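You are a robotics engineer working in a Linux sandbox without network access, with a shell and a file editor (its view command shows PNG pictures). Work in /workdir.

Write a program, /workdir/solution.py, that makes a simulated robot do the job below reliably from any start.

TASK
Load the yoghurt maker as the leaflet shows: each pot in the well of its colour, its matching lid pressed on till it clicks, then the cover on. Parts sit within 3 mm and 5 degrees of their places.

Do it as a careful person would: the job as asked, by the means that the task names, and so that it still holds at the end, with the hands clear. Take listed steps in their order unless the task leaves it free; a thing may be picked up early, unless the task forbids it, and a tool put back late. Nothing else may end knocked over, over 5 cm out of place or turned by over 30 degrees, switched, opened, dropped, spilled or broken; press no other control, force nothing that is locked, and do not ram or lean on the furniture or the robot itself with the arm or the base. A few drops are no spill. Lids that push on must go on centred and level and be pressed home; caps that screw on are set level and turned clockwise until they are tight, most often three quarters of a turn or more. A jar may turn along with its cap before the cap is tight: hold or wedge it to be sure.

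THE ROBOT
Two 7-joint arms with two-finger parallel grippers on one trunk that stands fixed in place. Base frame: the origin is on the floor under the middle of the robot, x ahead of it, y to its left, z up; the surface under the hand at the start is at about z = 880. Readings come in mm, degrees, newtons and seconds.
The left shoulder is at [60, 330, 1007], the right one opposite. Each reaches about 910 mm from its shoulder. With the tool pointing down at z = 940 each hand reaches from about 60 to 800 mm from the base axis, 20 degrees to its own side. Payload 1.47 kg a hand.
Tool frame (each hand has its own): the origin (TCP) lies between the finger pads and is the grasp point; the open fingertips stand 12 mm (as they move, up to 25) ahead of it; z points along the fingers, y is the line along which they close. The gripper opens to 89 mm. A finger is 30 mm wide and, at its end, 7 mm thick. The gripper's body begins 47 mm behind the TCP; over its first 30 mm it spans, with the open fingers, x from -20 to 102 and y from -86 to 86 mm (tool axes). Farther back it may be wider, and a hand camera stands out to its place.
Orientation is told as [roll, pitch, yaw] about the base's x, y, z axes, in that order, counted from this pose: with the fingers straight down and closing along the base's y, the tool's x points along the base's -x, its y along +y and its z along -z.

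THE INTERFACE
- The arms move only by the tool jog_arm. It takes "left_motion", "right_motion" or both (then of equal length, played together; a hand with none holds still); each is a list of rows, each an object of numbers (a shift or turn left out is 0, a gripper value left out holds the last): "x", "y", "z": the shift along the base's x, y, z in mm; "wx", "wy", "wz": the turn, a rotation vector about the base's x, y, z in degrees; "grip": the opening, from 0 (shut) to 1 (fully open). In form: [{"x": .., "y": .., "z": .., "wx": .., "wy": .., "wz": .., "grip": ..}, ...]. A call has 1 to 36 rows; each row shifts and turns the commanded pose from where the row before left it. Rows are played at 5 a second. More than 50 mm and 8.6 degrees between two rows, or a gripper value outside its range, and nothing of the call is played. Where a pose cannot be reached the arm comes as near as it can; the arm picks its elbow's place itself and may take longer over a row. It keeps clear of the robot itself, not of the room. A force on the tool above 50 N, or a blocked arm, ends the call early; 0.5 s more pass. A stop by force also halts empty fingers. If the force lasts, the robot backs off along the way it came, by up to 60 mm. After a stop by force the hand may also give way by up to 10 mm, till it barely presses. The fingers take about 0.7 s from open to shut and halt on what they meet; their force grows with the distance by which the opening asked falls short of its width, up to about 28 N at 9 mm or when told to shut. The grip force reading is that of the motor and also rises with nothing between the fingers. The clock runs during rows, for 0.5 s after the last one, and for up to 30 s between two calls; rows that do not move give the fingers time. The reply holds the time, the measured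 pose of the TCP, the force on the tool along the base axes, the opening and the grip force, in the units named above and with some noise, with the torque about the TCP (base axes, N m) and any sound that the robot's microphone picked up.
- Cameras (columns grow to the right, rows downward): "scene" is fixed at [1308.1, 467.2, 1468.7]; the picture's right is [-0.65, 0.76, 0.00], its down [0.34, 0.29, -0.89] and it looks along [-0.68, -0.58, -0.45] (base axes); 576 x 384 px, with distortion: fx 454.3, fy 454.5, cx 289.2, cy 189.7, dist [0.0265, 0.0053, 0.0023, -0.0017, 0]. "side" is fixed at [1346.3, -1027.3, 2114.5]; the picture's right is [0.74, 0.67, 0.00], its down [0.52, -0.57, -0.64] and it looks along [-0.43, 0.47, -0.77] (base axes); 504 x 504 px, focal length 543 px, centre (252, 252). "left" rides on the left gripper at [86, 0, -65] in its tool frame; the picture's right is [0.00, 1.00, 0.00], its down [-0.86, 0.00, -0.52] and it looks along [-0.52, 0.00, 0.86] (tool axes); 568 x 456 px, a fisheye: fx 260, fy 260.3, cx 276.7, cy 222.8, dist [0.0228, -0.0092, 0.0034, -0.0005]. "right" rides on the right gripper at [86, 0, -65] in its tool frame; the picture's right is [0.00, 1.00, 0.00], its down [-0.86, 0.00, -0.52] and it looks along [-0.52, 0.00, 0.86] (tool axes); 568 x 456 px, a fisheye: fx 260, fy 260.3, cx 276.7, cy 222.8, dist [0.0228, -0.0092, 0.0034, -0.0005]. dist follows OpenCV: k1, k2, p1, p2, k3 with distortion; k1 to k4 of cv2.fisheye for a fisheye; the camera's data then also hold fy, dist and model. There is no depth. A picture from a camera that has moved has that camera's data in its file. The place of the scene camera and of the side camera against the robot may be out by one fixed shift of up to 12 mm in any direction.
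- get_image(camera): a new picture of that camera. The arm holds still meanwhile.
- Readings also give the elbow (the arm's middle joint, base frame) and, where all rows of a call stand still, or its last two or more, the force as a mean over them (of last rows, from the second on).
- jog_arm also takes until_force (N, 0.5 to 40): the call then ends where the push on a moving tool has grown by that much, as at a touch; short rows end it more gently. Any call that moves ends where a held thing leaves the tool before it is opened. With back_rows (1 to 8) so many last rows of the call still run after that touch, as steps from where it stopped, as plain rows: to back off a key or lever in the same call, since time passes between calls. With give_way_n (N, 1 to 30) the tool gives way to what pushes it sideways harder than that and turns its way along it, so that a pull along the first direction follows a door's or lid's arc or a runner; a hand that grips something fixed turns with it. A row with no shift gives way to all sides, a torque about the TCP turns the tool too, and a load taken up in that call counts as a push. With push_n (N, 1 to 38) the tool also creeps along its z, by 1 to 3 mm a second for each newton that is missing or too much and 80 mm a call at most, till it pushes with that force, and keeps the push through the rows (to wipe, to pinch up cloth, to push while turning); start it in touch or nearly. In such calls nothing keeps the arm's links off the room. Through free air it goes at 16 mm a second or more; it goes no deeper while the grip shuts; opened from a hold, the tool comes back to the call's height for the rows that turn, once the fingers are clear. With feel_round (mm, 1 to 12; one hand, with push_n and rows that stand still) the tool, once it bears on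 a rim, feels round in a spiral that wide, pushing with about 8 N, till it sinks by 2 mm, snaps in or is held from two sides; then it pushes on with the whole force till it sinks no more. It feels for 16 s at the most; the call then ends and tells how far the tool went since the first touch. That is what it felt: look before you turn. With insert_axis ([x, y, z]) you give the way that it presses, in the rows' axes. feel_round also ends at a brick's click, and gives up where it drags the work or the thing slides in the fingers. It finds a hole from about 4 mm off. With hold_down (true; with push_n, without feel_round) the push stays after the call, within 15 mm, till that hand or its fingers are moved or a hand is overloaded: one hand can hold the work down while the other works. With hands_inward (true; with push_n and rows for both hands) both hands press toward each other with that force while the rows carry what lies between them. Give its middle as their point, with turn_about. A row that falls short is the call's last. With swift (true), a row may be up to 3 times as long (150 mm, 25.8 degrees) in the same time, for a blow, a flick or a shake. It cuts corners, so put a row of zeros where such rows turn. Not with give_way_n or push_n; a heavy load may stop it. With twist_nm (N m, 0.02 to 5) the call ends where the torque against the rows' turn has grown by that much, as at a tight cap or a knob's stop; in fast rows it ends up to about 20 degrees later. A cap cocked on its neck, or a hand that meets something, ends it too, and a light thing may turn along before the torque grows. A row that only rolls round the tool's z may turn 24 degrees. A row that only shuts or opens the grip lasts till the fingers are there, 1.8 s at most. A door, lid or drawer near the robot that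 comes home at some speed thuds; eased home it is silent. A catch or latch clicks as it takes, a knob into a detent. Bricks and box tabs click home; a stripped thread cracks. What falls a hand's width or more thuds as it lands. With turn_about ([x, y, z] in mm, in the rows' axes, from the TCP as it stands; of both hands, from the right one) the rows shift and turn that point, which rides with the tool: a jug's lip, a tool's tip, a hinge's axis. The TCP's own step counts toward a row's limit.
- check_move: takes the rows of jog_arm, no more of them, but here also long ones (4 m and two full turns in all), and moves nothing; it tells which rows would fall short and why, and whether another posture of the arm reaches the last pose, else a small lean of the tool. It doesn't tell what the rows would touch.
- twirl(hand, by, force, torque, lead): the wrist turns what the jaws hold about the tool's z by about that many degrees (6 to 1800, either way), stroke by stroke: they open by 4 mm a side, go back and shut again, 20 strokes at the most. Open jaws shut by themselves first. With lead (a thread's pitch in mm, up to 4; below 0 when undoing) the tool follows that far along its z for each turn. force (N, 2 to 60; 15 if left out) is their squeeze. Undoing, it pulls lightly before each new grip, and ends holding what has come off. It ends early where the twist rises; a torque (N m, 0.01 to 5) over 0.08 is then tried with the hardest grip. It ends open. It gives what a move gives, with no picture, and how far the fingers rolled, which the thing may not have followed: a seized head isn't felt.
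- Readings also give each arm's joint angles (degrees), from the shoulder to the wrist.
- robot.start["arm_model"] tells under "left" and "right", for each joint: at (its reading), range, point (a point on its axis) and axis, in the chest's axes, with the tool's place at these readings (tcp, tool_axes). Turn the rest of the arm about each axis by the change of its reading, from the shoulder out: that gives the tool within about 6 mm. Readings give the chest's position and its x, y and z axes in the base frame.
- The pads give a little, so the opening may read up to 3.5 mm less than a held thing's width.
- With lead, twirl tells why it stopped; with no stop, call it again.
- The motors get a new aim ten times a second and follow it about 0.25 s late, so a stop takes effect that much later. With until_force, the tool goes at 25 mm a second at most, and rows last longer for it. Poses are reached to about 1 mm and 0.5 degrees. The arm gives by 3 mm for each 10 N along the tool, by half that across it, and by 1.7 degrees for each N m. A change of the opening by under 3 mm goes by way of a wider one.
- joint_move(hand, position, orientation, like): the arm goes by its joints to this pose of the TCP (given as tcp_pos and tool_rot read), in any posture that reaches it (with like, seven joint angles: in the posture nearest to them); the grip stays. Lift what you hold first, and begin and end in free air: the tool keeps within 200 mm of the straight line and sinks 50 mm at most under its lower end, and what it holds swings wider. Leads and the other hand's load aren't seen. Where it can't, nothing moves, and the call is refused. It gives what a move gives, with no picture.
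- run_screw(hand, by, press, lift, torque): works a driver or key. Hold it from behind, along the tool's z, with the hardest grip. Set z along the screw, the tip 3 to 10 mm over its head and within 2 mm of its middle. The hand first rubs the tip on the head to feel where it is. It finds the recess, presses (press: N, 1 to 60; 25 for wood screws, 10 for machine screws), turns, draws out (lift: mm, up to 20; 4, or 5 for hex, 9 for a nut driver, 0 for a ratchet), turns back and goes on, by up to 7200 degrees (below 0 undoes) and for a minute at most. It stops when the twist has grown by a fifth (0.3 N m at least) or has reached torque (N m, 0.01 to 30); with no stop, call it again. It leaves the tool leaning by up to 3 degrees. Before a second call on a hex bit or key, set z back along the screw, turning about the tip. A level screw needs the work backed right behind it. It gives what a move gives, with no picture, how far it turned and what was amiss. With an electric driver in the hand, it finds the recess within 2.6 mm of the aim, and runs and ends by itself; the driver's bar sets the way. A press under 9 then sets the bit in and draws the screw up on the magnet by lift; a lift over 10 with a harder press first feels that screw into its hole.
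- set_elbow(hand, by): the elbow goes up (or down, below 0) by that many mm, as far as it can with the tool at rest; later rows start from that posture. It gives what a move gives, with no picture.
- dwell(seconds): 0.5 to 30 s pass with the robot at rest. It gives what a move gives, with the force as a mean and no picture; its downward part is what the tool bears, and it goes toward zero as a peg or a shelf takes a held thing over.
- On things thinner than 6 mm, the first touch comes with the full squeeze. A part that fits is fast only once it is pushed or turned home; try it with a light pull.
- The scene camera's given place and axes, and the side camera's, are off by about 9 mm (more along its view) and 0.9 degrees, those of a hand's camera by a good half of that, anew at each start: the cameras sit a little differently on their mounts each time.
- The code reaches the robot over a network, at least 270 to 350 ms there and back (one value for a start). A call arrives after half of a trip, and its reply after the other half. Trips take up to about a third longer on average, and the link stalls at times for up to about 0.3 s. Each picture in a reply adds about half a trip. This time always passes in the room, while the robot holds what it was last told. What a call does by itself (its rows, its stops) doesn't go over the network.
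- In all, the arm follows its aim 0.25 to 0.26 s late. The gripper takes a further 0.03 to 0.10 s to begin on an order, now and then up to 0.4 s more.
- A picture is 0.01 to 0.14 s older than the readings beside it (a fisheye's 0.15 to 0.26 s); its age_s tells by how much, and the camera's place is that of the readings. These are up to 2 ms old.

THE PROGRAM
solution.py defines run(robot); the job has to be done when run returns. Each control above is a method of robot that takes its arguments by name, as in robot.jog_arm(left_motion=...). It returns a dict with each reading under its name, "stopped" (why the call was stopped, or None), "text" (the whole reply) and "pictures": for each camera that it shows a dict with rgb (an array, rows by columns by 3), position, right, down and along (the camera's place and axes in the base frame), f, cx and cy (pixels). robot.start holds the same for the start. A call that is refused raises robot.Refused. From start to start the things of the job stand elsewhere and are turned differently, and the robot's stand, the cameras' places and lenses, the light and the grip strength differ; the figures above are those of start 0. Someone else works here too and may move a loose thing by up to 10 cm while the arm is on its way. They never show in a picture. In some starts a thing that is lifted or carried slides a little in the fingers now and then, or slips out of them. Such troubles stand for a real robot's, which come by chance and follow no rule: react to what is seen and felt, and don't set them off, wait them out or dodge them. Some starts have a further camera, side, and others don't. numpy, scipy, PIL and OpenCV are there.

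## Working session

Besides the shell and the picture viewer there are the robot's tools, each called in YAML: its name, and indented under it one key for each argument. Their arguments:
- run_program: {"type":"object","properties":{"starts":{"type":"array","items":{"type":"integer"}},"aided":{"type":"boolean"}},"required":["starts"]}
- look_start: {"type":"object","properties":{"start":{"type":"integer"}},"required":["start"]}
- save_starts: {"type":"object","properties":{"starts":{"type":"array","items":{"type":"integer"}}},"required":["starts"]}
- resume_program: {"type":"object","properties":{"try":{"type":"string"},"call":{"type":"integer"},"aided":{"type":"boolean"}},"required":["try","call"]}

Start 0 reads:
clock: 0.0
left_tcp_pos: [337.1, 199.2, 1225.9]
left_tool_rot: [0.0, 0.0, 0.0]
left_wrist_force: [-0.7, 0.7, 0.1]
left_ft_torque: [0.03, -0.02, 0.03]
left_finger_gap: 88.7
left_gripper_force: 0.2
left_joint angles: [71.0, -29.5, -27.1, 96.2, -13.8, 109.9, -137.8]
left_elbow: [48.4, 433.7, 1284.5]
right_tcp_pos: [549.7, -330.3, 1096.2]
right_tool_rot: [0.0, -0.1, -0.1]
right_wrist_force: [0.3, -0.1, 0.6]
right_ft_torque: [-0.01, 0.0, 0.02]
right_finger_gap: 88.7
right_gripper_force: 0.0
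right_joint angles: [108.2, -36.7, -79.9, 90.5, -36.3, 95.5, -153.3]
right_elbow: [163.2, -473.2, 1247.2]
chest position: [0.0, -0.1, 1007.0]
chest axes: [[1.0, 0.0, 0.0], [0.0, 1.0, 0.0], [0.0, 0.0, 1.0]]
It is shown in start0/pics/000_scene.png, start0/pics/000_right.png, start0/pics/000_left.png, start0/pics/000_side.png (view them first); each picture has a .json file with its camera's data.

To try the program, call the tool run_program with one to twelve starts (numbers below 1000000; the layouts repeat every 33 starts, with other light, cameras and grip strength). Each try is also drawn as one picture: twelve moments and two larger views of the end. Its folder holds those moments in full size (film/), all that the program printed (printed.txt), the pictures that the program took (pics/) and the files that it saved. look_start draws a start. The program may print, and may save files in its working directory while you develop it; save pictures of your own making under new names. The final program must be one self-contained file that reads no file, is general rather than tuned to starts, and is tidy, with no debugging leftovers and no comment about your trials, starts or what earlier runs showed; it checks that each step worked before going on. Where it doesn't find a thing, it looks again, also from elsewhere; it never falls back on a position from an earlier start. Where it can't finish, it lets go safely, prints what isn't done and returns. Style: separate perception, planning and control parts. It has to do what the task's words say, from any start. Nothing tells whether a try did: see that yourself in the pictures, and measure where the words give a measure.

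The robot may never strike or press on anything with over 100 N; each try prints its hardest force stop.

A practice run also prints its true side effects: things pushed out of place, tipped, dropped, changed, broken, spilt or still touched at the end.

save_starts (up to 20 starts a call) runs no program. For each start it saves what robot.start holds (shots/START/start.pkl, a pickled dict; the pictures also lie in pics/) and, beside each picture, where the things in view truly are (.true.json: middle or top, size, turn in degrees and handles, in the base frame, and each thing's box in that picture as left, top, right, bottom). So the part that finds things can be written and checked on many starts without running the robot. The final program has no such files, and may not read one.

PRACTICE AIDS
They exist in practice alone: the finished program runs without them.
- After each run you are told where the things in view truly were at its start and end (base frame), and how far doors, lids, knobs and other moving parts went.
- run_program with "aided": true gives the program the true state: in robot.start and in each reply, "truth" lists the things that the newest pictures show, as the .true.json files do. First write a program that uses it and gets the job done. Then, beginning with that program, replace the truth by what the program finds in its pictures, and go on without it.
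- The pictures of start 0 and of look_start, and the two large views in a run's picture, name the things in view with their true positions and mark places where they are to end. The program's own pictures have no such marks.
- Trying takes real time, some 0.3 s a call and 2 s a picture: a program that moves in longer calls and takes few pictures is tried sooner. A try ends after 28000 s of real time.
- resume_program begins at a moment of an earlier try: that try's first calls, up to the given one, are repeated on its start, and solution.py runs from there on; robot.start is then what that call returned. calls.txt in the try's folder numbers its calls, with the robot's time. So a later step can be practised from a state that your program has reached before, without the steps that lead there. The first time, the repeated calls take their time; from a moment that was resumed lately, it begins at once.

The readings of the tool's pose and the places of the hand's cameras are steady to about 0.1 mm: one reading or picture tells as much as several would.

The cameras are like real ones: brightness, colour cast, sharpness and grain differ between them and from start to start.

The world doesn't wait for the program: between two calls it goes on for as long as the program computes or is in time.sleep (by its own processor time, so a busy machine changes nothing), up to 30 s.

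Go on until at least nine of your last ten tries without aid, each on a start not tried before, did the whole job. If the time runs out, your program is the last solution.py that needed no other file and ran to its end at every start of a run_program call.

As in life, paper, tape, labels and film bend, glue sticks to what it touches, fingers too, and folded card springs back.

```bash
cd /workdir; ls -laR . | head -50; cat start0/pics/*.json; nproc; free -g; python3 -c "import cv2, scipy, numpy; print(cv2.__version__, scipy.__version__, numpy.__version__)"; pip list 2>/dev/null
```

```text
.:
total 16
drwxr-xr-x  4 agent agent 4096 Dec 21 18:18 .
drwxr-xr-x 22 root  root  4096 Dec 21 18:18 ..
drwxr-xr-x  2 agent agent 4096 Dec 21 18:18 pics
drwxr-xr-x  3 agent agent 4096 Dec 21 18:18 start0

./pics:
total 8
drwxr-xr-x 2 agent agent 4096 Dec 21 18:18 .
drwxr-xr-x 4 agent agent 4096 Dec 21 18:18 ..

./start0:
total 12
drwxr-xr-x 3 agent agent 4096 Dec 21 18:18 .
drwxr-xr-x 4 agent agent 4096 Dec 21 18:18 ..
drwxr-xr-x 2 agent agent 4096 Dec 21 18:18 pics

./start0/pics:
total 1556
drwxr-xr-x 2 agent agent   4096 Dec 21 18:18 .
drwxr-xr-x 3 agent agent   4096 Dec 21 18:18 ..
-rw-r--r-- 1 agent agent    270 Jan  1  1970 000_left.json
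-rw-r--r-- 1 agent agent 357684 Jan  1  1970 000_left.png
-rw-r--r-- 1 agent agent    268 Jan  1  1970 000_right.json
-rw-r--r-- 1 agent agent 372411 Jan  1  1970 000_right.png
-rw-r--r-- 1 agent agent    274 Jan  1  1970 000_scene.json
-rw-r--r-- 1 agent agent 384371 Jan  1  1970 000_scene.png
-rw-r--r-- 1 agent agent    196 Jan  1  1970 000_side.json
-rw-r--r-- 1 agent agent 450492 Jan  1  1970 000_side.png
{"position": [251.4, 199.3, 1290.6], "right": [-0.0008, 1.0, 0.0003], "down": [0.8556, 0.0006, 0.5177], "along": [0.5177, 0.0007, -0.8556], "f": 260.0, "cx": 276.7, "cy": 222.8, "fy": 260.3, "dist": [0.0228, -0.0092, 0.0034, -0.0005], "model": "fisheye", "age_s": 0.232}{"position": [463.4, -329.7, 1161.6], "right": [0.0008, 1.0, 0.0007], "down": [0.855, -0.001, 0.5187], "along": [0.5187, 0.0003, -0.855], "f": 260.0, "cx": 276.7, "cy": 222.8, "fy": 260.3, "dist": [0.0228, -0.0092, 0.0034, -0.0005], "model": "fisheye", "age_s": 0.212}{"position": [1308.1, 467.2, 1468.7], "right": [-0.6492, 0.7606, 0.0], "down": [0.3441, 0.2937, -0.8918], "along": [-0.6783, -0.579, -0.4524], "f": 454.3, "cx": 289.2, "cy": 189.7, "fy": 454.5, "dist": [0.0265, 0.0053, 0.0023, -0.0017, 0], "model": "radial", "age_s": 0.115}{"position": [1346.3, -1027.3, 2114.5], "right": [0.742, 0.6704, 0.0], "down": [0.5174, -0.5726, -0.6359], "along": [-0.4263, 0.4719, -0.7717], "f": 543.4, "cx": 252.0, "cy": 252.0, "age_s": 0.09}2
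               total        used        free      shared  buff/cache   available
Mem:               3           0           3           0           0           3
Swap:              0           0           0
4.12.0 1.16.1 2.3.5
```

View /workdir/start0/pics/000_scene.png

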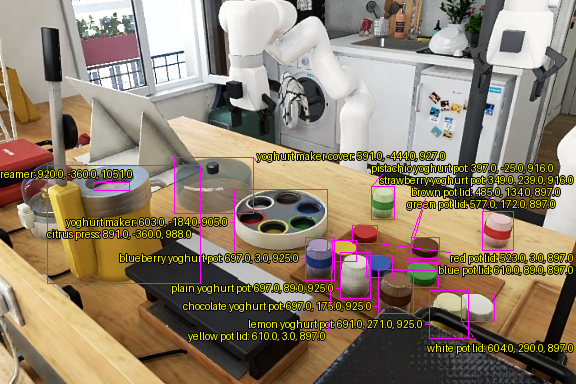

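View /workdir/start0/pics/000_right.png

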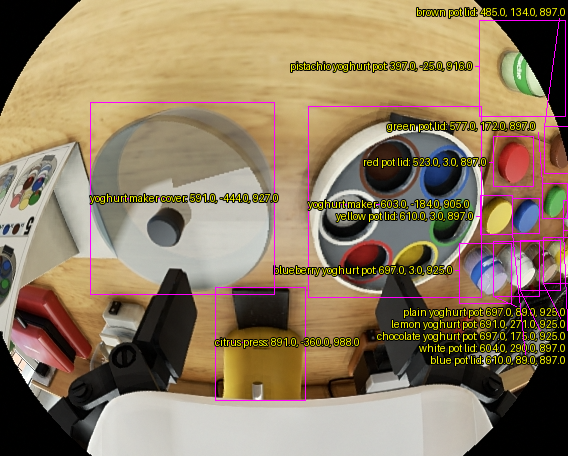

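View /workdir/start0/pics/000_left.png

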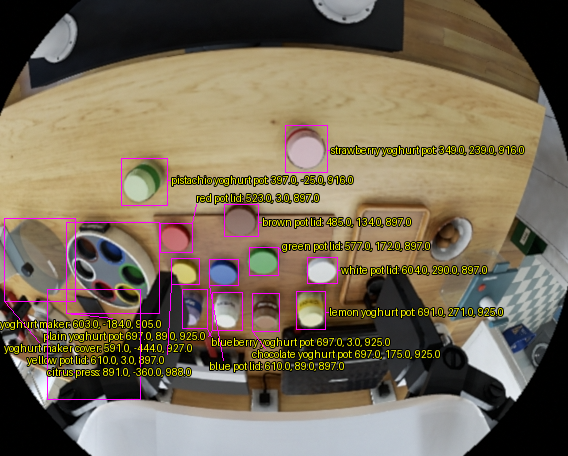

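View /workdir/start0/pics/000_side.png

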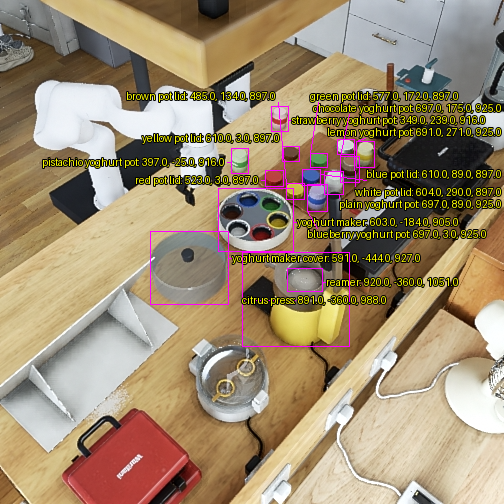

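save_starts:
  starts: [0,1,2,3,4,5,6,7,8,9,10,11,12,13,14,15,16,17,18,19]

```text
shots/0: start.pkl, pics/000_scene.true.json, pics/000_right.true.json, pics/000_left.true.json, pics/000_side.true.json
shots/1: start.pkl, pics/000_scene.true.json, pics/000_right.true.json, pics/000_left.true.json, pics/000_side.true.json
shots/2: start.pkl, pics/000_scene.true.json, pics/000_right.true.json, pics/000_left.true.json, pics/000_side.true.json
shots/3: start.pkl, pics/000_scene.true.json, pics/000_right.true.json, pics/000_left.true.json, pics/000_side.true.json
shots/4: start.pkl, pics/000_scene.true.json, pics/000_right.true.json, pics/000_left.true.json, pics/000_side.true.json
shots/5: start.pkl, pics/000_scene.true.json, pics/000_right.true.json, pics/000_left.true.json, pics/000_side.true.json
shots/6: start.pkl, pics/000_scene.true.json, pics/000_right.true.json, pics/000_left.true.json, pics/000_side.true.json
shots/7: start.pkl, pics/000_scene.true.json, pics/000_right.true.json, pics/000_left.true.json, pics/000_side.true.json
shots/8: start.pkl, pics/000_scene.true.json, pics/000_right.true.json, pics/000_left.true.json, pics/000_side.true.json
shots/9: start.pkl, pics/000_scene.true.json, pics/000_right.true.json, pics/000_left.true.json, pics/000_side.true.json
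shots/10: start.pkl, pics/000_scene.true.json, pics/000_right.true.json, pics/000_left.true.json, pics/000_side.true.json
shots/11: start.pkl, pics/000_scene.true.json, pics/000_right.true.json, pics/000_left.true.json, pics/000_side.true.json
shots/12: start.pkl, pics/000_scene.true.json, pics/000_right.true.json, pics/000_left.true.json, pics/000_side.true.json
shots/13: start.pkl, pics/000_scene.true.json, pics/000_right.true.json, pics/000_left.true.json, pics/000_side.true.json
shots/14: start.pkl, pics/000_scene.true.json, pics/000_right.true.json, pics/000_left.true.json, pics/000_side.true.json
shots/15: start.pkl, pics/000_scene.true.json, pics/000_right.true.json, pics/000_left.true.json, pics/000_side.true.json
shots/16: start.pkl, pics/000_scene.true.json, pics/000_right.true.json, pics/000_left.true.json, pics/000_side.true.json
shots/17: start.pkl, pics/000_scene.true.json, pics/000_right.true.json, pics/000_left.true.json, pics/000_side.true.json
shots/18: start.pkl, pics/000_scene.true.json, pics/000_right.true.json, pics/000_left.true.json, pics/000_side.true.json
shots/19: start.pkl, pics/000_scene.true.json, pics/000_right.true.json, pics/000_left.true.json, pics/000_side.true.json
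```

```bash
cd /workdir; ls -R shots | head -40; cat shots/0/pics/*scene*.true.json || cat shots/0/*.true.json
```

```text
shots:
0
1
10
11
12
13
14
15
16
17
18
19
2
3
4
5
6
7
8
9

shots/0:
pics
start.pkl

shots/0/pics:
000_left.json
000_left.png
000_left.true.json
000_right.json
000_right.png
000_right.true.json
000_scene.json
000_scene.png
000_scene.true.json
000_side.json
000_side.png
000_side.true.json

{"time_s": 0.0, "things": [{"name": "yoghurt maker", "centre": [603.0, -184.0, 905.0], "size": [224.0, 230.0, 50.0], "yaw": -92.0, "tilt": 0, "foot_top_z": [880.0, 930.0], "box": [234, 189, 327, 251]}, {"name": "plain yoghurt pot", "centre": [697.0, 89.0, 925.0], "size": [56.0, 56.0, 72.0], "yaw": -92.0, "tilt": 0, "foot_top_z": [889.0, 961.0], "box": [340, 252, 370, 298]}, {"name": "strawberry yoghurt pot", "centre": [349.0, 239.0, 916.0], "size": [56.0, 56.0, 72.0], "yaw": -144.0, "tilt": 0, "foot_top_z": [880.0, 952.0], "box": [482, 211, 513, 250]}, {"name": "lemon yoghurt pot", "centre": [691.0, 271.0, 925.0], "size": [56.0, 56.0, 72.0], "yaw": -78.0, "tilt": 0, "foot_top_z": [889.0, 961.0], "box": [429, 290, 468, 338]}, {"name": "pistachio yoghurt pot", "centre": [397.0, -25.0, 916.0], "size": [56.0, 56.0, 72.0], "yaw": -14.0, "tilt": 0, "foot_top_z": [880.0, 952.0], "box": [371, 186, 394, 219]}, {"name": "blueberry yoghurt pot", "centre": [697.0, 3.0, 925.0], "size": [56.0, 56.0, 72.0], "yaw": -83.0, "tilt": 0, "foot_top_z": [889.0, 961.0], "box": [305, 237, 334, 280]}, {"name": "chocolate yoghurt pot", "centre": [697.0, 175.0, 925.0], "size": [56.0, 56.0, 72.0], "yaw": -101.0, "tilt": 0, "foot_top_z": [889.0, 961.0], "box": [378, 269, 413, 313]}, {"name": "yoghurt maker cover", "centre": [591.0, -444.0, 927.0], "size": [212.0, 212.0, 94.0], "yaw": -84.0, "tilt":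 0, "foot_top_z": [880.0, 974.0], "box": [174, 157, 253, 213]}, {"name": "white pot lid", "centre": [604.0, 290.0, 897.0], "size": [58.0, 58.0, 16.0], "yaw": -33.0, "tilt": 0, "foot_top_z": [889.0, 905.0], "box": [461, 293, 494, 321]}, {"name": "red pot lid", "centre": [523.0, 3.0, 897.0], "size": [58.0, 58.0, 16.0], "yaw": 90.0, "tilt": 0, "foot_top_z": [889.0, 905.0], "box": [352, 225, 377, 243]}, {"name": "yellow pot lid", "centre": [610.0, 3.0, 897.0], "size": [58.0, 58.0, 16.0], "yaw": 90.0, "tilt": 0, "foot_top_z": [889.0, 905.0], "box": [332, 240, 356, 261]}, {"name": "green pot lid", "centre": [577.0, 172.0, 897.0], "size": [58.0, 58.0, 16.0], "yaw": 22.0, "tilt": 0, "foot_top_z": [889.0, 905.0], "box": [407, 262, 438, 287]}, {"name": "blue pot lid", "centre": [610.0, 89.0, 897.0], "size": [58.0, 58.0, 16.0], "yaw": 90.0, "tilt": 0, "foot_top_z": [889.0, 905.0], "box": [366, 255, 392, 277]}, {"name": "brown pot lid", "centre": [485.0, 134.0, 897.0], "size": [58.0, 58.0, 16.0], "yaw": -135.0, "tilt": 0, "foot_top_z": [889.0, 905.0], "box": [411, 237, 439, 258]}, {"name": "reamer", "centre": [920.0, -360.0, 1051.0], "moves": "turns", "axis": [0.0, 0.0, 1.0], "pivot": [920.0, -360.0, 1050.0], "now": 0.0, "shut_open": [0.0, 90.0], "box": [93, 182, 129, 190]}, {"name": "citrus press", "centre": [891.0, -360.0, 988.0], "size": [156.0, 282.0, 216.0], "yaw": -90.0, "tilt": 0, "foot_top_z": [880.0, 1096.0], "box": [47, 165, 200, 283]}]}
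```

save_starts:
  starts: [20,21,22,23,24,25,26,27,28,29,30,31,32]

```text
shots/20: start.pkl, pics/000_scene.true.json, pics/000_right.true.json, pics/000_left.true.json, pics/000_side.true.json
shots/21: start.pkl, pics/000_scene.true.json, pics/000_right.true.json, pics/000_left.true.json, pics/000_side.true.json
shots/22: start.pkl, pics/000_scene.true.json, pics/000_right.true.json, pics/000_left.true.json, pics/000_side.true.json
shots/23: start.pkl, pics/000_scene.true.json, pics/000_right.true.json, pics/000_left.true.json, pics/000_side.true.json
shots/24: start.pkl, pics/000_scene.true.json, pics/000_right.true.json, pics/000_left.true.json, pics/000_side.true.json
shots/25: start.pkl, pics/000_scene.true.json, pics/000_right.true.json, pics/000_left.true.json, pics/000_side.true.json
shots/26: start.pkl, pics/000_scene.true.json, pics/000_right.true.json, pics/000_left.true.json, pics/000_side.true.json
shots/27: start.pkl, pics/000_scene.true.json, pics/000_right.true.json, pics/000_left.true.json, pics/000_side.true.json
shots/28: start.pkl, pics/000_scene.true.json, pics/000_right.true.json, pics/000_left.true.json, pics/000_side.true.json
shots/29: start.pkl, pics/000_scene.true.json, pics/000_right.true.json, pics/000_left.true.json, pics/000_side.true.json
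shots/30: start.pkl, pics/000_scene.true.json, pics/000_right.true.json, pics/000_left.true.json, pics/000_side.true.json
shots/31: start.pkl, pics/000_scene.true.json, pics/000_right.true.json, pics/000_left.true.json, pics/000_side.true.json
shots/32: start.pkl, pics/000_scene.true.json, pics/000_right.true.json, pics/000_left.true.json, pics/000_side.true.json
```

```bash
cd /workdir; cat > /tmp/a.py <<'E'
import pickle, json, glob, numpy as np
d=pickle.load(open('shots/0/start.pkl','rb'))
for k,v in d.items():
    if k=='pictures':
        for c,p in v.items(): print(c,{a:(b if a!='rgb' else b.shape) for a,b in p.items()})
    else: print(k,repr(v))
E
python3 /tmp/a.py
```

```text
stopped None
text 'clock: 0.0\nleft_tcp_pos: [337.1, 199.2, 1225.9]\nleft_tool_rot: [0.0, 0.0, 0.0]\nleft_wrist_force: [-0.7, 0.7, 0.1]\nleft_ft_torque: [0.03, -0.02, 0.03]\nleft_finger_gap: 88.7\nleft_gripper_force: 0.2\nleft_joint angles: [71.0, -29.5, -27.1, 96.2, -13.8, 109.9, -137.8]\nleft_elbow: [48.4, 433.7, 1284.5]\nright_tcp_pos: [549.7, -330.3, 1096.2]\nright_tool_rot: [0.0, -0.1, -0.1]\nright_wrist_force: [0.3, -0.1, 0.6]\nright_ft_torque: [-0.01, 0.0, 0.02]\nright_finger_gap: 88.7\nright_gripper_force: 0.0\nright_joint angles: [108.2, -36.7, -79.9, 90.5, -36.3, 95.5, -153.3]\nright_elbow: [163.2, -473.2, 1247.2]\nchest position: [0.0, -0.1, 1007.0]\nchest axes: [[1.0, 0.0, 0.0], [0.0, 1.0, 0.0], [0.0, 0.0, 1.0]]'
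clock 0.0
left_tcp_pos [337.1, 199.2, 1225.9]
left_tool_rot [0.0, 0.0, 0.0]
left_wrist_force [-0.7, 0.7, 0.1]
left_ft_torque [0.03, -0.02, 0.03]
left_finger_gap 88.7
left_gripper_force 0.2
left_joint angles [71.0, -29.5, -27.1, 96.2, -13.8, 109.9, -137.8]
left_elbow [48.4, 433.7, 1284.5]
right_tcp_pos [549.7, -330.3, 1096.2]
right_tool_rot [0.0, -0.1, -0.1]
right_wrist_force [0.3, -0.1, 0.6]
right_ft_torque [-0.01, 0.0, 0.02]
right_finger_gap 88.7
right_gripper_force 0.0
right_joint angles [108.2, -36.7, -79.9, 90.5, -36.3, 95.5, -153.3]
right_elbow [163.2, -473.2, 1247.2]
chest position [0.0, -0.1, 1007.0]
chest axes [[1.0, 0.0, 0.0], [0.0, 1.0, 0.0], [0.0, 0.0, 1.0]]
scene {'position': array([1308.1,  467.2, 1468.7]), 'right': array([-0.6492,  0.7606,  0.    ]), 'down': array([ 0.3441,  0.2937, -0.8918]), 'along': array([-0.6783, -0.579 , -0.4524]), 'f': 454.3, 'cx': 289.2, 'cy': 189.7, 'fy': 454.5, 'dist': array([ 0.0265,  0.0053,  0.0023, -0.0017,  0.    ]), 'model': 'radial', 'age_s': 0.115, 'rgb': (384, 576, 3)}
right {'position': array([ 463.4, -329.7, 1161.6]), 'right': array([8.e-04, 1.e+00, 7.e-04]), 'down': array([ 0.855 , -0.001 ,  0.5187]), 'along': array([ 5.187e-01,  3.000e-04, -8.550e-01]), 'f': 260.0, 'cx': 276.7, 'cy': 222.8, 'fy': 260.3, 'dist': array([ 0.0228, -0.0092,  0.0034, -0.0005]), 'model': 'fisheye', 'age_s': 0.212, 'rgb': (456, 568, 3)}
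left {'position': array([ 251.4,  199.3, 1290.6]), 'right': array([-8.e-04,  1.e+00,  3.e-04]), 'down': array([8.556e-01, 6.000e-04, 5.177e-01]), 'along': array([ 5.177e-01,  7.000e-04, -8.556e-01]), 'f': 260.0, 'cx': 276.7, 'cy': 222.8, 'fy': 260.3, 'dist': array([ 0.0228, -0.0092,  0.0034, -0.0005]), 'model': 'fisheye', 'age_s': 0.232, 'rgb': (456, 568, 3)}
side {'position': array([ 1346.3, -1027.3,  2114.5]), 'right': array([0.742 , 0.6704, 0.    ]), 'down': array([ 0.5174, -0.5726, -0.6359]), 'along': array([-0.4263,  0.4719, -0.7717]), 'f': 543.4, 'cx': 252.0, 'cy': 252.0, 'age_s': 0.09, 'rgb': (504, 504, 3)}
arm_model {'left': {'at': [71.04, -29.48, -27.12, 96.22, -13.8, 109.94, -137.78], 'range': [[-175.0, 175.0], [-116.0, 118.0], [-175.0, 175.0], [-3.0, 181.0], [-175.0, 175.0], [-95.0, 178.0], [-175.0, 175.0]], 'point': [[60.0, 330.0, 0.0], [60.0, 330.0, 0.0], [13.1, 466.4, 255.1], [49.0, 435.7, 278.1], [280.8, 250.3, 465.7], [280.8, 250.3, 465.7], [337.1, 199.2, 368.7]], 'axis': [[0.0, 0.0, -1.0], [0.9457, 0.3249, 0.0], [0.1599, -0.4655, -0.8705], [0.7129, 0.6645, -0.2243], [-0.6961, 0.6317, -0.3412], [0.672, 0.7406, -0.0001], [0.0, 0.0001, 1.0]], 'slides': [False, False, False, False, False, False, False], 'tcp': [337.1, 199.2, 218.9], 'tool_axes': [[-1.0, 0.0, 0.0], [0.0, 1.0, -0.0001], [0.0, -0.0001, -1.0]]}, 'right': {'at': [108.22, -36.75, -79.95, 90.51, -36.31, 95.52, -153.32], 'range': [[-175.0, 175.0], [-116.0, 118.0], [-175.0, 175.0], [-3.0, 181.0], [-175.0, 175.0], [-95.0, 178.0], [-175.0, 175.0]], 'point': [[60.0, -330.0, 0.0], [60.0, -330.0, 0.0], [114.8, -496.5, 234.8], [161.6, -473.4, 240.3], [481.5, -364.4, 335.8], [481.5, -364.4, 335.8], [549.6, -330.4, 238.8]], 'axis': [[0.0, 0.0, 1.0], [-0.9498, -0.3127, 0.0], [0.1871, -0.5683, 0.8013], [-0.4125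, 0.6948, 0.5891], [0.8899, 0.4458, 0.0973], [-0.4479, 0.8941, -0.0003], [0.0012, 0.0003, -1.0]], 'slides': [False, False, False, False, False, False, False], 'tcp': [549.8, -330.3, 89.0], 'tool_axes': [[-1.0, 0.0013, -0.0012], [0.0013, 1.0, 0.0003], [0.0012, 0.0003, -1.0]]}}
```

```bash
cd /workdir; cat > /tmp/a.py <<'E'
import pickle, json, glob, numpy as np
for s in range(33):
    d=pickle.load(open(f'shots/{s}/start.pkl','rb'))
    T={}
    for f in glob.glob(f'shots/{s}/pics/*.true.json'):
        for t in json.load(open(f))['things']: T[t['name']]=t
    print('==',s,list(d['pictures']),d['left_tcp_pos'],d['left_tool_rot'],d['right_tcp_pos'],d['right_tool_rot'], d['chest position'])
    out=[]
    for n in sorted(T, key=lambda n:(('pot lid' in n),('yoghurt pot' in n),n)):
        t=T[n]
        if 'size' in t and ('yog' in n or 'lid' in n or 'leaf' in n):
            out.append(f"{n.replace('yoghurt ','')}{[int(x) for x in t['centre']]}" + (f" {t['size']} y{t['yaw']}" if 'maker' in n else '')+ (f" TILT{t['tilt']}" if t['tilt'] else ''))
        else: out.append('#'+n+str([int(x) for x in t['centre']]))
    print('; '.join(out))
E
python3 /tmp/a.py
```

```text
== 0 ['scene', 'right', 'left', 'side'] [337.1, 199.2, 1225.9] [0.0, 0.0, 0.0] [549.7, -330.3, 1096.2] [0.0, -0.1, -0.1] [0.0, -0.1, 1007.0]
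#citrus press[891, -360, 988]; #reamer[920, -360, 1051]; maker[603, -184, 905] [224.0, 230.0, 50.0] y-92.0; maker cover[591, -444, 927] [212.0, 212.0, 94.0] y-84.0; blueberry pot[697, 3, 925]; chocolate pot[697, 175, 925]; lemon pot[691, 271, 925]; pistachio pot[397, -25, 916]; plain pot[697, 89, 925]; strawberry pot[349, 239, 916]; blue pot lid[610, 89, 897]; brown pot lid[485, 134, 897]; green pot lid[577, 172, 897]; red pot lid[523, 3, 897]; white pot lid[604, 290, 897]; yellow pot lid[610, 3, 897]
== 1 ['scene', 'right', 'left', 'side'] [360.4, 594.1, 1202.7] [-0.1, -0.1, 0.0] [366.9, -136.7, 1237.6] [0.0, 0.0, 0.0] [0.1, 0.1, 1007.1]
#pump handle[660, 650, 1052]; #vent key[608, 605, 982]; maker[611, -237, 905] [224.0, 230.0, 50.0] y-90.0; maker cover[592, -483, 927] [212.0, 212.0, 94.0] y-89.0; blueberry pot[697, -47, 925]; chocolate pot[697, 125, 925]; lemon pot[697, 211, 925]; pistachio pot[599, 235, 925]; plain pot[617, 31, 925]; strawberry pot[610, 125, 925]; blue pot lid[435, 206, 888]; brown pot lid[375, -61, 888]; green pot lid[518, 80, 897]; red pot lid[436, -172, 888]; white pot lid[330, 208, 888]; yellow pot lid[610, -47, 897]
== 2 ['scene', 'right', 'left', 'side'] [366.9, 136.7, 1228.9] [0.0, 0.0, 0.0] [355.9, -163.5, 1230.4] [0.0, -0.1, 0.0] [-0.2, -0.1, 1007.0]
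#lever[662, 320, 1069]; maker[506, -273, 905] [224.0, 230.0, 50.0] y4.0; maker cover[587, -556, 927] [212.0, 212.0, 94.0] y-89.0; blueberry pot[698, -81, 925]; chocolate pot[698, 91, 925]; lemon pot[698, 177, 925]; pistachio pot[583, 177, 925]; plain pot[698, 5, 925]; strawberry pot[611, 91, 925]; pot board[611, 48, 884]; blue pot lid[380, -13, 888]; brown pot lid[524, 5, 897]; green pot lid[524, 91, 897]; red pot lid[477, -83, 896] TILT17; white pot lid[500, 173, 897]; yellow pot lid[564, -96, 897]
== 3 ['scene', 'right', 'left', 'side'] [409.9, 524.5, 1209.5] [0.0, 0.0, 0.0] [307.6, -242.7, 1238.4] [0.0, 0.0, 0.1] [-0.1, 0.0, 1007.0]
#pump handle[710, 550, 1052]; #vent key[658, 505, 982]; maker[655, -330, 905] [224.0, 230.0, 50.0] y-90.0; maker cover[658, -593, 927] [212.0, 212.0, 94.0] y-7.0; blueberry pot[747, -147, 925]; chocolate pot[644, 36, 925]; lemon pot[747, 111, 925]; pistachio pot[662, 132, 925]; plain pot[747, -61, 925]; strawberry pot[579, 142, 925]; blue pot lid[459, -267, 888]; brown pot lid[422, -101, 888]; green pot lid[540, 21, 897]; red pot lid[636, -161, 897]; white pot lid[421, 132, 888]; yellow pot lid[572, -71, 897]
== 4 ['scene', 'right', 'left', 'side'] [337.4, 198.9, 1206.8] [0.0, 0.0, 0.0] [363.9, -144.1, 1227.8] [0.0, 0.0, 0.0] [-0.1, -0.1, 1006.8]
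#lever[662, 420, 1069]; maker[605, -180, 905] [224.0, 230.0, 50.0] y-90.0; maker cover[537, -454, 927] [212.0, 212.0, 94.0] y91.0; blueberry pot[415, -62, 916]; chocolate pot[697, 175, 925]; lemon pot[697, 261, 925]; pistachio pot[610, 261, 925]; plain pot[694, 18, 925]; strawberry pot[610, 175, 925]; pot board[610, 132, 884]; blue pot lid[610, 89, 897]; brown pot lid[523, 89, 897]; green pot lid[523, 175, 897]; red pot lid[523, 3, 897]; white pot lid[343, 58, 888]; yellow pot lid[610, 3, 897]
== 5 ['scene', 'right', 'left', 'side'] [342.4, 190.4, 1236.2] [0.0, 0.0, 0.0] [359.8, -154.3, 1177.3] [0.0, 0.0, 0.0] [0.1, 0.1, 1007.2]
#lever[662, 420, 1069]; maker[568, -195, 905] [224.0, 230.0, 50.0] y-1.0; maker cover[542, -446, 927] [212.0, 212.0, 94.0] y91.0; blueberry pot[416, 155, 916]; chocolate pot[697, 175, 925]; lemon pot[697, 261, 925]; pistachio pot[606, 187, 925]; plain pot[697, 89, 925]; strawberry pot[405, 61, 916]; pot board[610, 132, 884]; blue pot lid[610, 89, 897]; brown pot lid[523, 89, 897]; green pot lid[523, 175, 897]; red pot lid[497, -7, 897]; white pot lid[466, 262, 894] TILT13; yellow pot lid[610, 3, 897]
== 6 ['scene', 'right', 'left', 'side'] [357.8, 159.5, 1146.9] [0.0, 0.0, 0.0] [365.8, -139.8, 1199.0] [0.0, 0.0, 0.0] [-0.3, 0.0, 1006.9]
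#lever[662, 370, 1069]; maker[607, -225, 905] [224.0, 230.0, 50.0] y-89.0; maker cover[597, -479, 927] [212.0, 212.0, 94.0] y-90.0; blueberry pot[697, -47, 925]; chocolate pot[487, 121, 925]; lemon pot[697, 211, 925]; pistachio pot[610, 211, 925]; plain pot[697, 82, 925]; strawberry pot[368, 96, 916]; pot board[610, 82, 884]; blue pot lid[610, 39, 897]; brown pot lid[523, 39, 897]; green pot lid[401, -117, 888]; red pot lid[523, -47, 897]; white pot lid[523, 211, 897]; yellow pot lid[610, -47, 897]
== 7 ['scene', 'right', 'left', 'side'] [344.0, 186.7, 1221.0] [0.0, 0.0, 0.0] [377.8, -103.8, 1160.2] [0.0, 0.0, 0.0] [0.1, 0.2, 1007.0]
#lever[662, 420, 1069]; maker[605, -180, 905] [224.0, 230.0, 50.0] y-90.0; maker cover[600, -435, 927] [212.0, 212.0, 94.0] y-90.0; blueberry pot[697, 3, 925]; chocolate pot[697, 175, 925]; lemon pot[697, 261, 925]; pistachio pot[610, 261, 925]; plain pot[527, 83, 925]; strawberry pot[610, 175, 925]; pot board[610, 132, 884]; blue pot lid[402, 107, 888]; brown pot lid[623, 77, 897]; green pot lid[511, 218, 897]; red pot lid[523, 3, 897]; white pot lid[310, 175, 888]; yellow pot lid[398, -114, 888]
== 8 ['scene', 'right', 'left', 'side'] [376.5, 107.2, 1142.8] [0.0, 0.0, 0.0] [338.0, -197.8, 1226.8] [0.0, 0.0, 0.0] [-0.2, -0.1, 1007.1]
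#lever[662, 370, 1069]; maker[605, -230, 905] [224.0, 230.0, 50.0] y-90.0; maker cover[597, -476, 927] [212.0, 212.0, 94.0] y-89.0; blueberry pot[697, -47, 925]; chocolate pot[697, 125, 925]; lemon pot[697, 211, 925]; pistachio pot[574, 166, 925]; plain pot[697, 39, 925]; strawberry pot[606, 33, 925]; pot board[610, 82, 884]; blue pot lid[372, -80, 888]; brown pot lid[523, 39, 897]; green pot lid[345, 208, 888]; red pot lid[523, -47, 897]; white pot lid[345, 66, 888]; yellow pot lid[610, -47, 897]
== 9 ['scene', 'right', 'left', 'side'] [359.4, 155.6, 1177.6] [0.0, 0.0, 0.1] [352.1, -170.5, 1212.8] [0.0, 0.0, 0.0] [-0.1, -0.1, 1007.1]
#lever[662, 370, 1069]; maker[605, -230, 905] [224.0, 230.0, 50.0] y-90.0; maker cover[606, -482, 927] [212.0, 212.0, 94.0] y-97.0; blueberry pot[437, -122, 916]; chocolate pot[697, 125, 925]; lemon pot[697, 211, 925]; pistachio pot[610, 211, 925]; plain pot[666, -40, 925]; strawberry pot[610, 125, 925]; pot board[610, 82, 884]; blue pot lid[610, 39, 897]; brown pot lid[515, 23, 897]; green pot lid[426, 69, 888]; red pot lid[535, -64, 897]; white pot lid[487, 181, 897]; yellow pot lid[388, -22, 888]
== 10 ['scene', 'right', 'left', 'side'] [349.5, 176.4, 1192.8] [0.0, 0.0, 0.0] [363.6, -144.7, 1224.0] [0.0, 0.0, 0.0] [-0.0, 0.1, 1007.0]
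maker[660, -174, 905] [224.0, 230.0, 50.0] y-89.0; maker cover[653, -424, 927] [212.0, 212.0, 94.0] y-83.0; blueberry pot[740, 25, 925]; chocolate pot[646, 181, 925]; lemon pot[747, 261, 925]; pistachio pot[660, 261, 925]; plain pot[741, 134, 925]; strawberry pot[426, 17, 916]; pot board[660, 132, 884]; blue pot lid[660, 89, 897]; brown pot lid[427, 120, 888]; green pot lid[573, 175, 897]; red pot lid[573, 3, 897]; white pot lid[543, 291, 896] TILT15; yellow pot lid[660, 3, 897]
== 11 ['scene', 'right', 'left', 'side'] [377.9, 102.2, 1138.1] [0.0, 0.0, 0.1] [357.7, -159.0, 1157.7] [0.0, 0.0, 0.0] [0.0, 0.0, 1007.1]
#lever[662, 370, 1069]; maker[609, -238, 905] [224.0, 230.0, 50.0] y-89.0; maker cover[586, -490, 927] [212.0, 212.0, 94.0] y-88.0; blueberry pot[697, -47, 925]; chocolate pot[697, 125, 925]; lemon pot[697, 211, 925]; pistachio pot[523, 232, 925]; plain pot[697, 39, 925]; strawberry pot[611, 181, 925]; pot board[610, 82, 884]; blue pot lid[581, 28, 897]; brown pot lid[342, -83, 888]; green pot lid[523, 125, 897]; red pot lid[612, -64, 897]; white pot lid[392, 168, 888]; yellow pot lid[423, -188, 888]
== 12 ['scene', 'right', 'left', 'side'] [355.0, 165.2, 1219.0] [0.0, 0.0, 0.0] [373.1, -118.5, 1172.2] [0.0, 0.0, 0.0] [-0.0, -0.1, 1006.9]
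#lever[662, 420, 1069]; maker[605, -180, 905] [224.0, 230.0, 50.0] y-90.0; maker cover[566, -429, 927] [212.0, 212.0, 94.0] y-87.0; blueberry pot[697, 3, 925]; chocolate pot[697, 175, 925]; lemon pot[615, 175, 925]; pistachio pot[683, 282, 925]; plain pot[697, 89, 925]; strawberry pot[459, 5, 921] TILT14; pot board[610, 132, 884]; blue pot lid[610, 89, 897]; brown pot lid[523, 89, 897]; green pot lid[528, 186, 897]; red pot lid[412, 144, 888]; white pot lid[523, 261, 897]; yellow pot lid[610, 3, 897]
== 13 ['scene', 'right', 'left', 'side'] [351.3, 172.8, 1162.6] [0.0, 0.0, 0.0] [363.9, -145.0, 1207.2] [0.0, 0.0, 0.0] [-0.0, -0.1, 1007.0]
#lever[662, 370, 1069]; maker[564, -244, 905] [224.0, 230.0, 50.0] y93.0; maker cover[550, -497, 927] [212.0, 212.0, 94.0] y-175.0; blueberry pot[697, -47, 925]; chocolate pot[697, 125, 925]; lemon pot[692, 233, 925]; pistachio pot[361, -15, 916]; plain pot[697, 39, 925]; strawberry pot[596, 158, 925]; pot board[610, 82, 884]; blue pot lid[606, 47, 897]; brown pot lid[523, 39, 897]; green pot lid[523, 125, 897]; red pot lid[471, -52, 895] TILT14; white pot lid[495, 245, 895] TILT15; yellow pot lid[610, -47, 897]
== 14 ['scene', 'right', 'left', 'side'] [371.5, 124.0, 1176.2] [0.0, 0.0, 0.0] [350.5, -174.8, 1138.9] [0.0, 0.0, 0.0] [-0.1, 0.1, 1007.1]
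#lever[662, 320, 1069]; maker[585, -304, 905] [224.0, 230.0, 50.0] y-92.0; maker cover[547, -552, 927] [212.0, 212.0, 94.0] y84.0; blueberry pot[697, -97, 925]; chocolate pot[347, 18, 916]; lemon pot[697, 161, 925]; pistachio pot[607, 189, 925]; plain pot[697, -11, 925]; strawberry pot[610, 75, 925]; pot board[610, 32, 884]; blue pot lid[610, -11, 897]; brown pot lid[395, -184, 888]; green pot lid[523, 75, 897]; red pot lid[523, -97, 897]; white pot lid[477, 161, 897] TILT18; yellow pot lid[610, -97, 897]
== 15 ['scene', 'right', 'left', 'side'] [372.7, 120.4, 1174.9] [0.0, 0.0, 0.0] [364.4, -143.4, 1202.3] [0.0, 0.0, 0.0] [0.1, -0.0, 1007.2]
#lever[662, 370, 1069]; maker[605, -230, 905] [224.0, 230.0, 50.0] y-90.0; maker cover[604, -474, 927] [212.0, 212.0, 94.0] y-86.0; blueberry pot[414, 3, 916]; chocolate pot[697, 125, 925]; lemon pot[697, 211, 925]; pistachio pot[610, 211, 925]; plain pot[697, 39, 925]; strawberry pot[610, 125, 925]; pot board[610, 82, 884]; blue pot lid[405, 182, 888]; brown pot lid[523, 39, 897]; green pot lid[523, 125, 897]; red pot lid[593, -68, 897]; white pot lid[516, 242, 897]; yellow pot lid[615, 28, 897]
== 16 ['scene', 'right', 'left', 'side'] [368.7, 132.2, 1229.3] [0.0, 0.0, 0.0] [327.9, -214.2, 1149.8] [0.0, 0.0, 0.0] [-0.1, 0.1, 1006.9]
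#lever[662, 370, 1069]; maker[612, -229, 905] [224.0, 230.0, 50.0] y-89.0; maker cover[525, -480, 927] [212.0, 212.0, 94.0] y-178.0; blueberry pot[697, -47, 925]; chocolate pot[352, 26, 916]; lemon pot[697, 211, 925]; pistachio pot[600, 132, 925]; plain pot[697, 39, 925]; strawberry pot[380, 163, 916]; pot board[610, 82, 884]; blue pot lid[610, 39, 897]; brown pot lid[523, 39, 897]; green pot lid[610, 237, 897]; red pot lid[426, -100, 888]; white pot lid[523, 211, 897]; yellow pot lid[610, -47, 897]
== 17 ['scene', 'right', 'left', 'side'] [377.1, 105.7, 1163.5] [0.0, 0.0, 0.0] [350.7, -174.1, 1157.0] [0.0, 0.0, 0.0] [-0.1, 0.1, 1007.1]
#lever[662, 370, 1069]; maker[605, -230, 905] [224.0, 230.0, 50.0] y-90.0; maker cover[473, -482, 927] [212.0, 212.0, 94.0] y-87.0; blueberry pot[697, -47, 925]; chocolate pot[697, 125, 925]; lemon pot[610, 219, 925]; pistachio pot[504, 224, 925]; plain pot[428, -219, 916]; strawberry pot[610, 125, 925]; pot board[610, 82, 884]; blue pot lid[610, 39, 897]; brown pot lid[360, 26, 888]; green pot lid[523, 125, 897]; red pot lid[523, -47, 897]; white pot lid[501, 34, 897]; yellow pot lid[602, -66, 897]
== 18 ['scene', 'right', 'left', 'side'] [364.2, 143.9, 1210.1] [0.0, 0.0, 0.0] [367.1, -136.9, 1180.3] [-0.1, -0.1, 0.0] [-0.2, -0.1, 1007.0]
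#lever[662, 370, 1069]; maker[605, -230, 905] [224.0, 230.0, 50.0] y-90.0; maker cover[606, -497, 927] [212.0, 212.0, 94.0] y-90.0; blueberry pot[697, -47, 925]; chocolate pot[697, 116, 925]; lemon pot[367, 140, 916]; pistachio pot[395, 240, 916]; plain pot[697, 39, 925]; strawberry pot[656, 212, 925]; pot board[610, 82, 884]; blue pot lid[611, 91, 897]; brown pot lid[379, 32, 888]; green pot lid[523, 125, 897]; red pot lid[481, -70, 895] TILT15; white pot lid[523, 211, 897]; yellow pot lid[573, -50, 897]
== 19 ['scene', 'right', 'left', 'side'] [384.4, 74.9, 1220.4] [0.0, 0.0, 0.0] [316.1, -231.2, 1142.5] [0.0, 0.0, 0.0] [-0.1, 0.1, 1006.9]
#lever[662, 320, 1069]; maker[605, -280, 905] [224.0, 230.0, 50.0] y-90.0; maker cover[602, -543, 927] [212.0, 212.0, 94.0] y-104.0; blueberry pot[685, -86, 925]; chocolate pot[697, 75, 925]; lemon pot[697, 161, 925]; pistachio pot[397, 83, 916]; plain pot[697, -11, 925]; strawberry pot[604, 169, 925]; pot board[610, 32, 884]; blue pot lid[588, -124, 897]; brown pot lid[594, -20, 897]; green pot lid[521, 100, 897]; red pot lid[496, -115, 897]; white pot lid[499, 188, 897] TILT3; yellow pot lid[390, -4, 888]
== 20 ['scene', 'right', 'left', 'side'] [352.5, 170.3, 1227.6] [0.0, 0.0, 0.0] [361.8, -149.8, 1180.7] [0.0, 0.0, 0.0] [-0.1, 0.1, 1007.0]
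maker[612, -146, 905] [224.0, 230.0, 50.0] y92.0; maker cover[576, -390, 927] [212.0, 212.0, 94.0] y175.0; blueberry pot[602, 63, 925]; chocolate pot[654, 219, 925]; lemon pot[697, 108, 925]; pistachio pot[610, 311, 925]; plain pot[422, 119, 916]; strawberry pot[358, 219, 916]; pot board[610, 182, 884]; blue pot lid[610, 139, 897]; brown pot lid[523, 139, 897]; green pot lid[562, 225, 897]; red pot lid[523, 53, 897]; white pot lid[527, 324, 897]; yellow pot lid[435, -91, 888]
== 21 ['scene', 'right', 'left', 'side'] [353.0, 169.5, 1134.7] [0.0, 0.0, 0.0] [371.3, -123.8, 1188.0] [0.0, 0.0, 0.0] [-0.1, 0.1, 1007.0]
#lever[662, 420, 1069]; maker[598, -170, 905] [224.0, 230.0, 50.0] y-90.0; maker cover[587, -421, 927] [212.0, 212.0, 94.0] y-89.0; blueberry pot[697, 3, 925]; chocolate pot[697, 175, 925]; lemon pot[697, 261, 925]; pistachio pot[597, 289, 925]; plain pot[697, 89, 925]; strawberry pot[610, 138, 925]; pot board[610, 132, 884]; blue pot lid[409, 58, 888]; brown pot lid[432, 288, 888]; green pot lid[379, 192, 888]; red pot lid[412, -96, 888]; white pot lid[523, 261, 897]; yellow pot lid[531, 3, 897]
== 22 ['scene', 'right', 'left', 'side'] [370.2, 128.3, 1199.6] [0.0, 0.0, 0.0] [359.5, -154.9, 1132.2] [0.0, 0.0, 0.0] [0.0, -0.1, 1007.0]
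#lever[662, 320, 1069]; maker[611, -284, 905] [224.0, 230.0, 50.0] y-90.0; maker cover[581, -538, 927] [212.0, 212.0, 94.0] y-90.0; blueberry pot[537, -44, 925]; chocolate pot[697, 75, 925]; lemon pot[697, 161, 925]; pistachio pot[595, 192, 925]; plain pot[697, -11, 925]; strawberry pot[610, 75, 925]; pot board[610, 32, 884]; blue pot lid[610, -11, 897]; brown pot lid[421, -212, 888]; green pot lid[340, 58, 888]; red pot lid[456, -9, 893] TILT10; white pot lid[468, 198, 893] TILT11; yellow pot lid[610, -97, 897]
== 23 ['scene', 'right', 'left', 'side'] [321.9, 223.1, 1220.6] [0.0, 0.0, 0.0] [380.5, -93.2, 1141.6] [0.0, 0.0, 0.0] [0.2, -0.2, 1007.0]
#second upper bench drawer from the left[413, 117, 754]; maker[595, -135, 905] [224.0, 230.0, 50.0] y-92.0; maker cover[605, -385, 927] [212.0, 212.0, 94.0] y-97.0; blueberry pot[697, 51, 925]; chocolate pot[692, 223, 925]; lemon pot[690, 309, 925]; pistachio pot[568, 319, 925]; plain pot[695, 137, 925]; strawberry pot[605, 221, 925]; pot board[607, 178, 884]; blue pot lid[473, 50, 896] TILT16; brown pot lid[521, 133, 897]; green pot lid[518, 219, 897]; red pot lid[389, 272, 888]; white pot lid[372, 104, 888]; yellow pot lid[616, 99, 897]
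== 24 ['scene', 'right', 'left', 'side'] [366.7, 137.4, 1196.2] [0.0, 0.0, 0.0] [366.8, -137.0, 1201.7] [0.0, 0.0, 0.0] [-0.1, -0.0, 1007.1]
#lever[662, 420, 1069]; maker[605, -180, 905] [224.0, 230.0, 50.0] y-90.0; maker cover[587, -423, 927] [212.0, 212.0, 94.0] y-85.0; blueberry pot[699, 92, 925]; chocolate pot[697, 175, 925]; lemon pot[697, 261, 925]; pistachio pot[425, 195, 916]; plain pot[366, 96, 916]; strawberry pot[610, 175, 925]; pot board[610, 132, 884]; blue pot lid[591, 85, 897]; brown pot lid[439, -135, 888]; green pot lid[523, 175, 897]; red pot lid[413, -7, 888]; white pot lid[562, 273, 897]; yellow pot lid[695, -9, 897]
== 25 ['scene', 'right', 'left', 'side'] [345.0, 185.3, 1218.7] [0.0, 0.0, 0.0] [362.9, -147.3, 1139.5] [0.0, 0.0, 0.0] [0.2, -0.1, 1007.1]
#lever[662, 420, 1069]; maker[609, -192, 905] [224.0, 230.0, 50.0] y-94.0; maker cover[532, -457, 927] [212.0, 212.0, 94.0] y-2.0; blueberry pot[681, -8, 925]; chocolate pot[373, 109, 916]; lemon pot[697, 261, 925]; pistachio pot[610, 261, 925]; plain pot[699, 154, 925]; strawberry pot[610, 175, 925]; pot board[610, 132, 884]; blue pot lid[610, 89, 897]; brown pot lid[523, 89, 897]; green pot lid[523, 175, 897]; red pot lid[433, -73, 888]; white pot lid[523, 261, 897]; yellow pot lid[547, -11, 897]
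== 26 ['scene', 'right', 'left', 'side'] [368.0, 133.9, 1151.0] [-0.1, -0.1, 0.0] [360.4, -152.9, 1232.4] [0.0, 0.0, 0.0] [-0.2, 0.1, 1007.1]
#lever[662, 370, 1069]; maker[605, -230, 905] [224.0, 230.0, 50.0] y-90.0; maker cover[491, -493, 927] [212.0, 212.0, 94.0] y80.0; blueberry pot[697, -47, 925]; chocolate pot[697, 125, 925]; lemon pot[697, 211, 925]; pistachio pot[608, 242, 925]; plain pot[500, -66, 925]; strawberry pot[308, 154, 916]; pot board[610, 82, 884]; blue pot lid[577, 47, 897]; brown pot lid[407, -58, 888]; green pot lid[523, 125, 897]; red pot lid[409, 174, 888]; white pot lid[523, 211, 897]; yellow pot lid[610, -47, 897]
== 27 ['scene', 'right', 'left', 'side'] [347.6, 180.7, 1132.4] [0.0, 0.0, 0.0] [371.4, -124.0, 1227.7] [0.0, 0.0, 0.0] [0.0, -0.2, 1006.9]
#second upper bench drawer from the left[463, 67, 754]; maker[636, -180, 905] [224.0, 230.0, 50.0] y-88.0; maker cover[657, -444, 927] [212.0, 212.0, 94.0] y-88.0; blueberry pot[747, 3, 925]; chocolate pot[433, 152, 916]; lemon pot[745, 219, 925]; pistachio pot[653, 272, 925]; plain pot[733, 84, 925]; strawberry pot[660, 175, 925]; pot board[660, 132, 884]; blue pot lid[660, 89, 897]; brown pot lid[572, 30, 897]; green pot lid[573, 175, 897]; red pot lid[430, -3, 888]; white pot lid[573, 261, 897]; yellow pot lid[660, 3, 897]
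== 28 ['scene', 'right', 'left', 'side'] [375.2, 112.2, 1184.0] [0.0, 0.0, 0.0] [350.6, -174.6, 1181.5] [0.0, 0.0, 0.0] [-0.1, -0.1, 1006.9]
#lever[662, 370, 1069]; maker[605, -230, 905] [224.0, 230.0, 50.0] y-90.0; maker cover[543, -474, 927] [212.0, 212.0, 94.0] y-3.0; blueberry pot[697, -47, 925]; chocolate pot[697, 125, 925]; lemon pot[697, 211, 925]; pistachio pot[538, 244, 925]; plain pot[697, 39, 925]; strawberry pot[521, 141, 925]; pot board[610, 82, 884]; blue pot lid[610, 39, 897]; brown pot lid[465, 34, 894] TILT12; green pot lid[425, -182, 888]; red pot lid[523, -47, 897]; white pot lid[382, 159, 888]; yellow pot lid[606, -66, 897]
== 29 ['scene', 'right', 'left', 'side'] [373.3, 117.6, 1236.7] [0.0, 0.0, 0.0] [339.8, -194.9, 1208.9] [0.0, 0.0, 0.0] [-0.1, -0.0, 1007.1]
#lever[662, 370, 1069]; maker[618, -233, 905] [224.0, 230.0, 50.0] y-90.0; maker cover[607, -479, 927] [212.0, 212.0, 94.0] y-92.0; blueberry pot[412, -96, 916]; chocolate pot[697, 125, 925]; lemon pot[697, 211, 925]; pistachio pot[610, 211, 925]; plain pot[684, -20, 925]; strawberry pot[610, 125, 925]; pot board[610, 82, 884]; blue pot lid[610, 39, 897]; brown pot lid[523, 39, 897]; green pot lid[388, 20, 888]; red pot lid[523, -47, 897]; white pot lid[470, 239, 894] TILT12; yellow pot lid[610, -47, 897]
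== 30 ['scene', 'right', 'left', 'side'] [383.6, 77.5, 1160.3] [0.1, -0.1, 0.1] [332.6, -207.0, 1197.8] [0.0, 0.0, 0.0] [-0.1, 0.0, 1007.1]
#lever[662, 320, 1069]; maker[605, -280, 905] [224.0, 230.0, 50.0] y-90.0; maker cover[597, -545, 927] [212.0, 212.0, 94.0] y-97.0; blueberry pot[354, -53, 916]; chocolate pot[688, -99, 925]; lemon pot[697, 161, 925]; pistachio pot[610, 161, 925]; plain pot[697, -11, 925]; strawberry pot[401, 150, 916]; pot board[610, 32, 884]; blue pot lid[610, -11, 897]; brown pot lid[523, -11, 897]; green pot lid[523, 75, 897]; red pot lid[467, -114, 895] TILT13; white pot lid[523, 161, 897]; yellow pot lid[604, -121, 897]
== 31 ['scene', 'right', 'left', 'side'] [380.5, 90.7, 1195.1] [0.1, -0.1, 0.1] [355.7, -163.8, 1232.0] [0.0, 0.0, 0.1] [-0.1, 0.1, 1007.0]
#lever[662, 320, 1069]; maker[605, -280, 905] [224.0, 230.0, 50.0] y-90.0; maker cover[617, -527, 927] [212.0, 212.0, 94.0] y-93.0; blueberry pot[682, -80, 925]; chocolate pot[670, 91, 925]; lemon pot[665, 177, 925]; pistachio pot[578, 171, 925]; plain pot[676, 6, 925]; strawberry pot[583, 86, 925]; pot board[586, 43, 884]; blue pot lid[589, 0, 897]; brown pot lid[502, -6, 897]; green pot lid[436, 73, 894] TILT11; red pot lid[561, -110, 897]; white pot lid[453, -101, 894] TILT13; yellow pot lid[435, -260, 888]
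== 32 ['scene', 'right', 'left', 'side'] [353.4, 168.7, 1182.8] [0.0, 0.0, 0.0] [342.8, -189.2, 1151.2] [0.0, 0.0, 0.0] [0.2, -0.0, 1007.1]
#lever[662, 370, 1069]; maker[585, -235, 905] [224.0, 230.0, 50.0] y-92.0; maker cover[539, -496, 927] [212.0, 212.0, 94.0] y93.0; blueberry pot[675, -60, 925]; chocolate pot[602, 125, 925]; lemon pot[697, 211, 925]; pistachio pot[610, 211, 925]; plain pot[697, 39, 925]; strawberry pot[334, -49, 916]; pot board[610, 82, 884]; blue pot lid[610, 39, 897]; brown pot lid[519, 114, 897]; green pot lid[301, 110, 888]; red pot lid[426, -25, 888]; white pot lid[522, 247, 897]; yellow pot lid[535, -57, 897]
```

```bash
cd /workdir; mkdir -p v; cat > /tmp/a.py <<'E'
import pickle, json, glob, numpy as np, cv2,sys
def big(s,cams,z=2):
    d=pickle.load(open(f'shots/{s}/start.pkl','rb'))
    for c in cams:
        im=d['pictures'][c]['rgb'][:,:,::-1]
        cv2.imwrite(f'v/s{s}_{c}.png',cv2.resize(im,None,fx=z,fy=z,interpolation=cv2.INTER_CUBIC))
big(0,['scene','right','left','side'],2.5)
big(2,['scene','right','left','side'],2.5)
E
python3 /tmp/a.py
```

```text
(no output)
```

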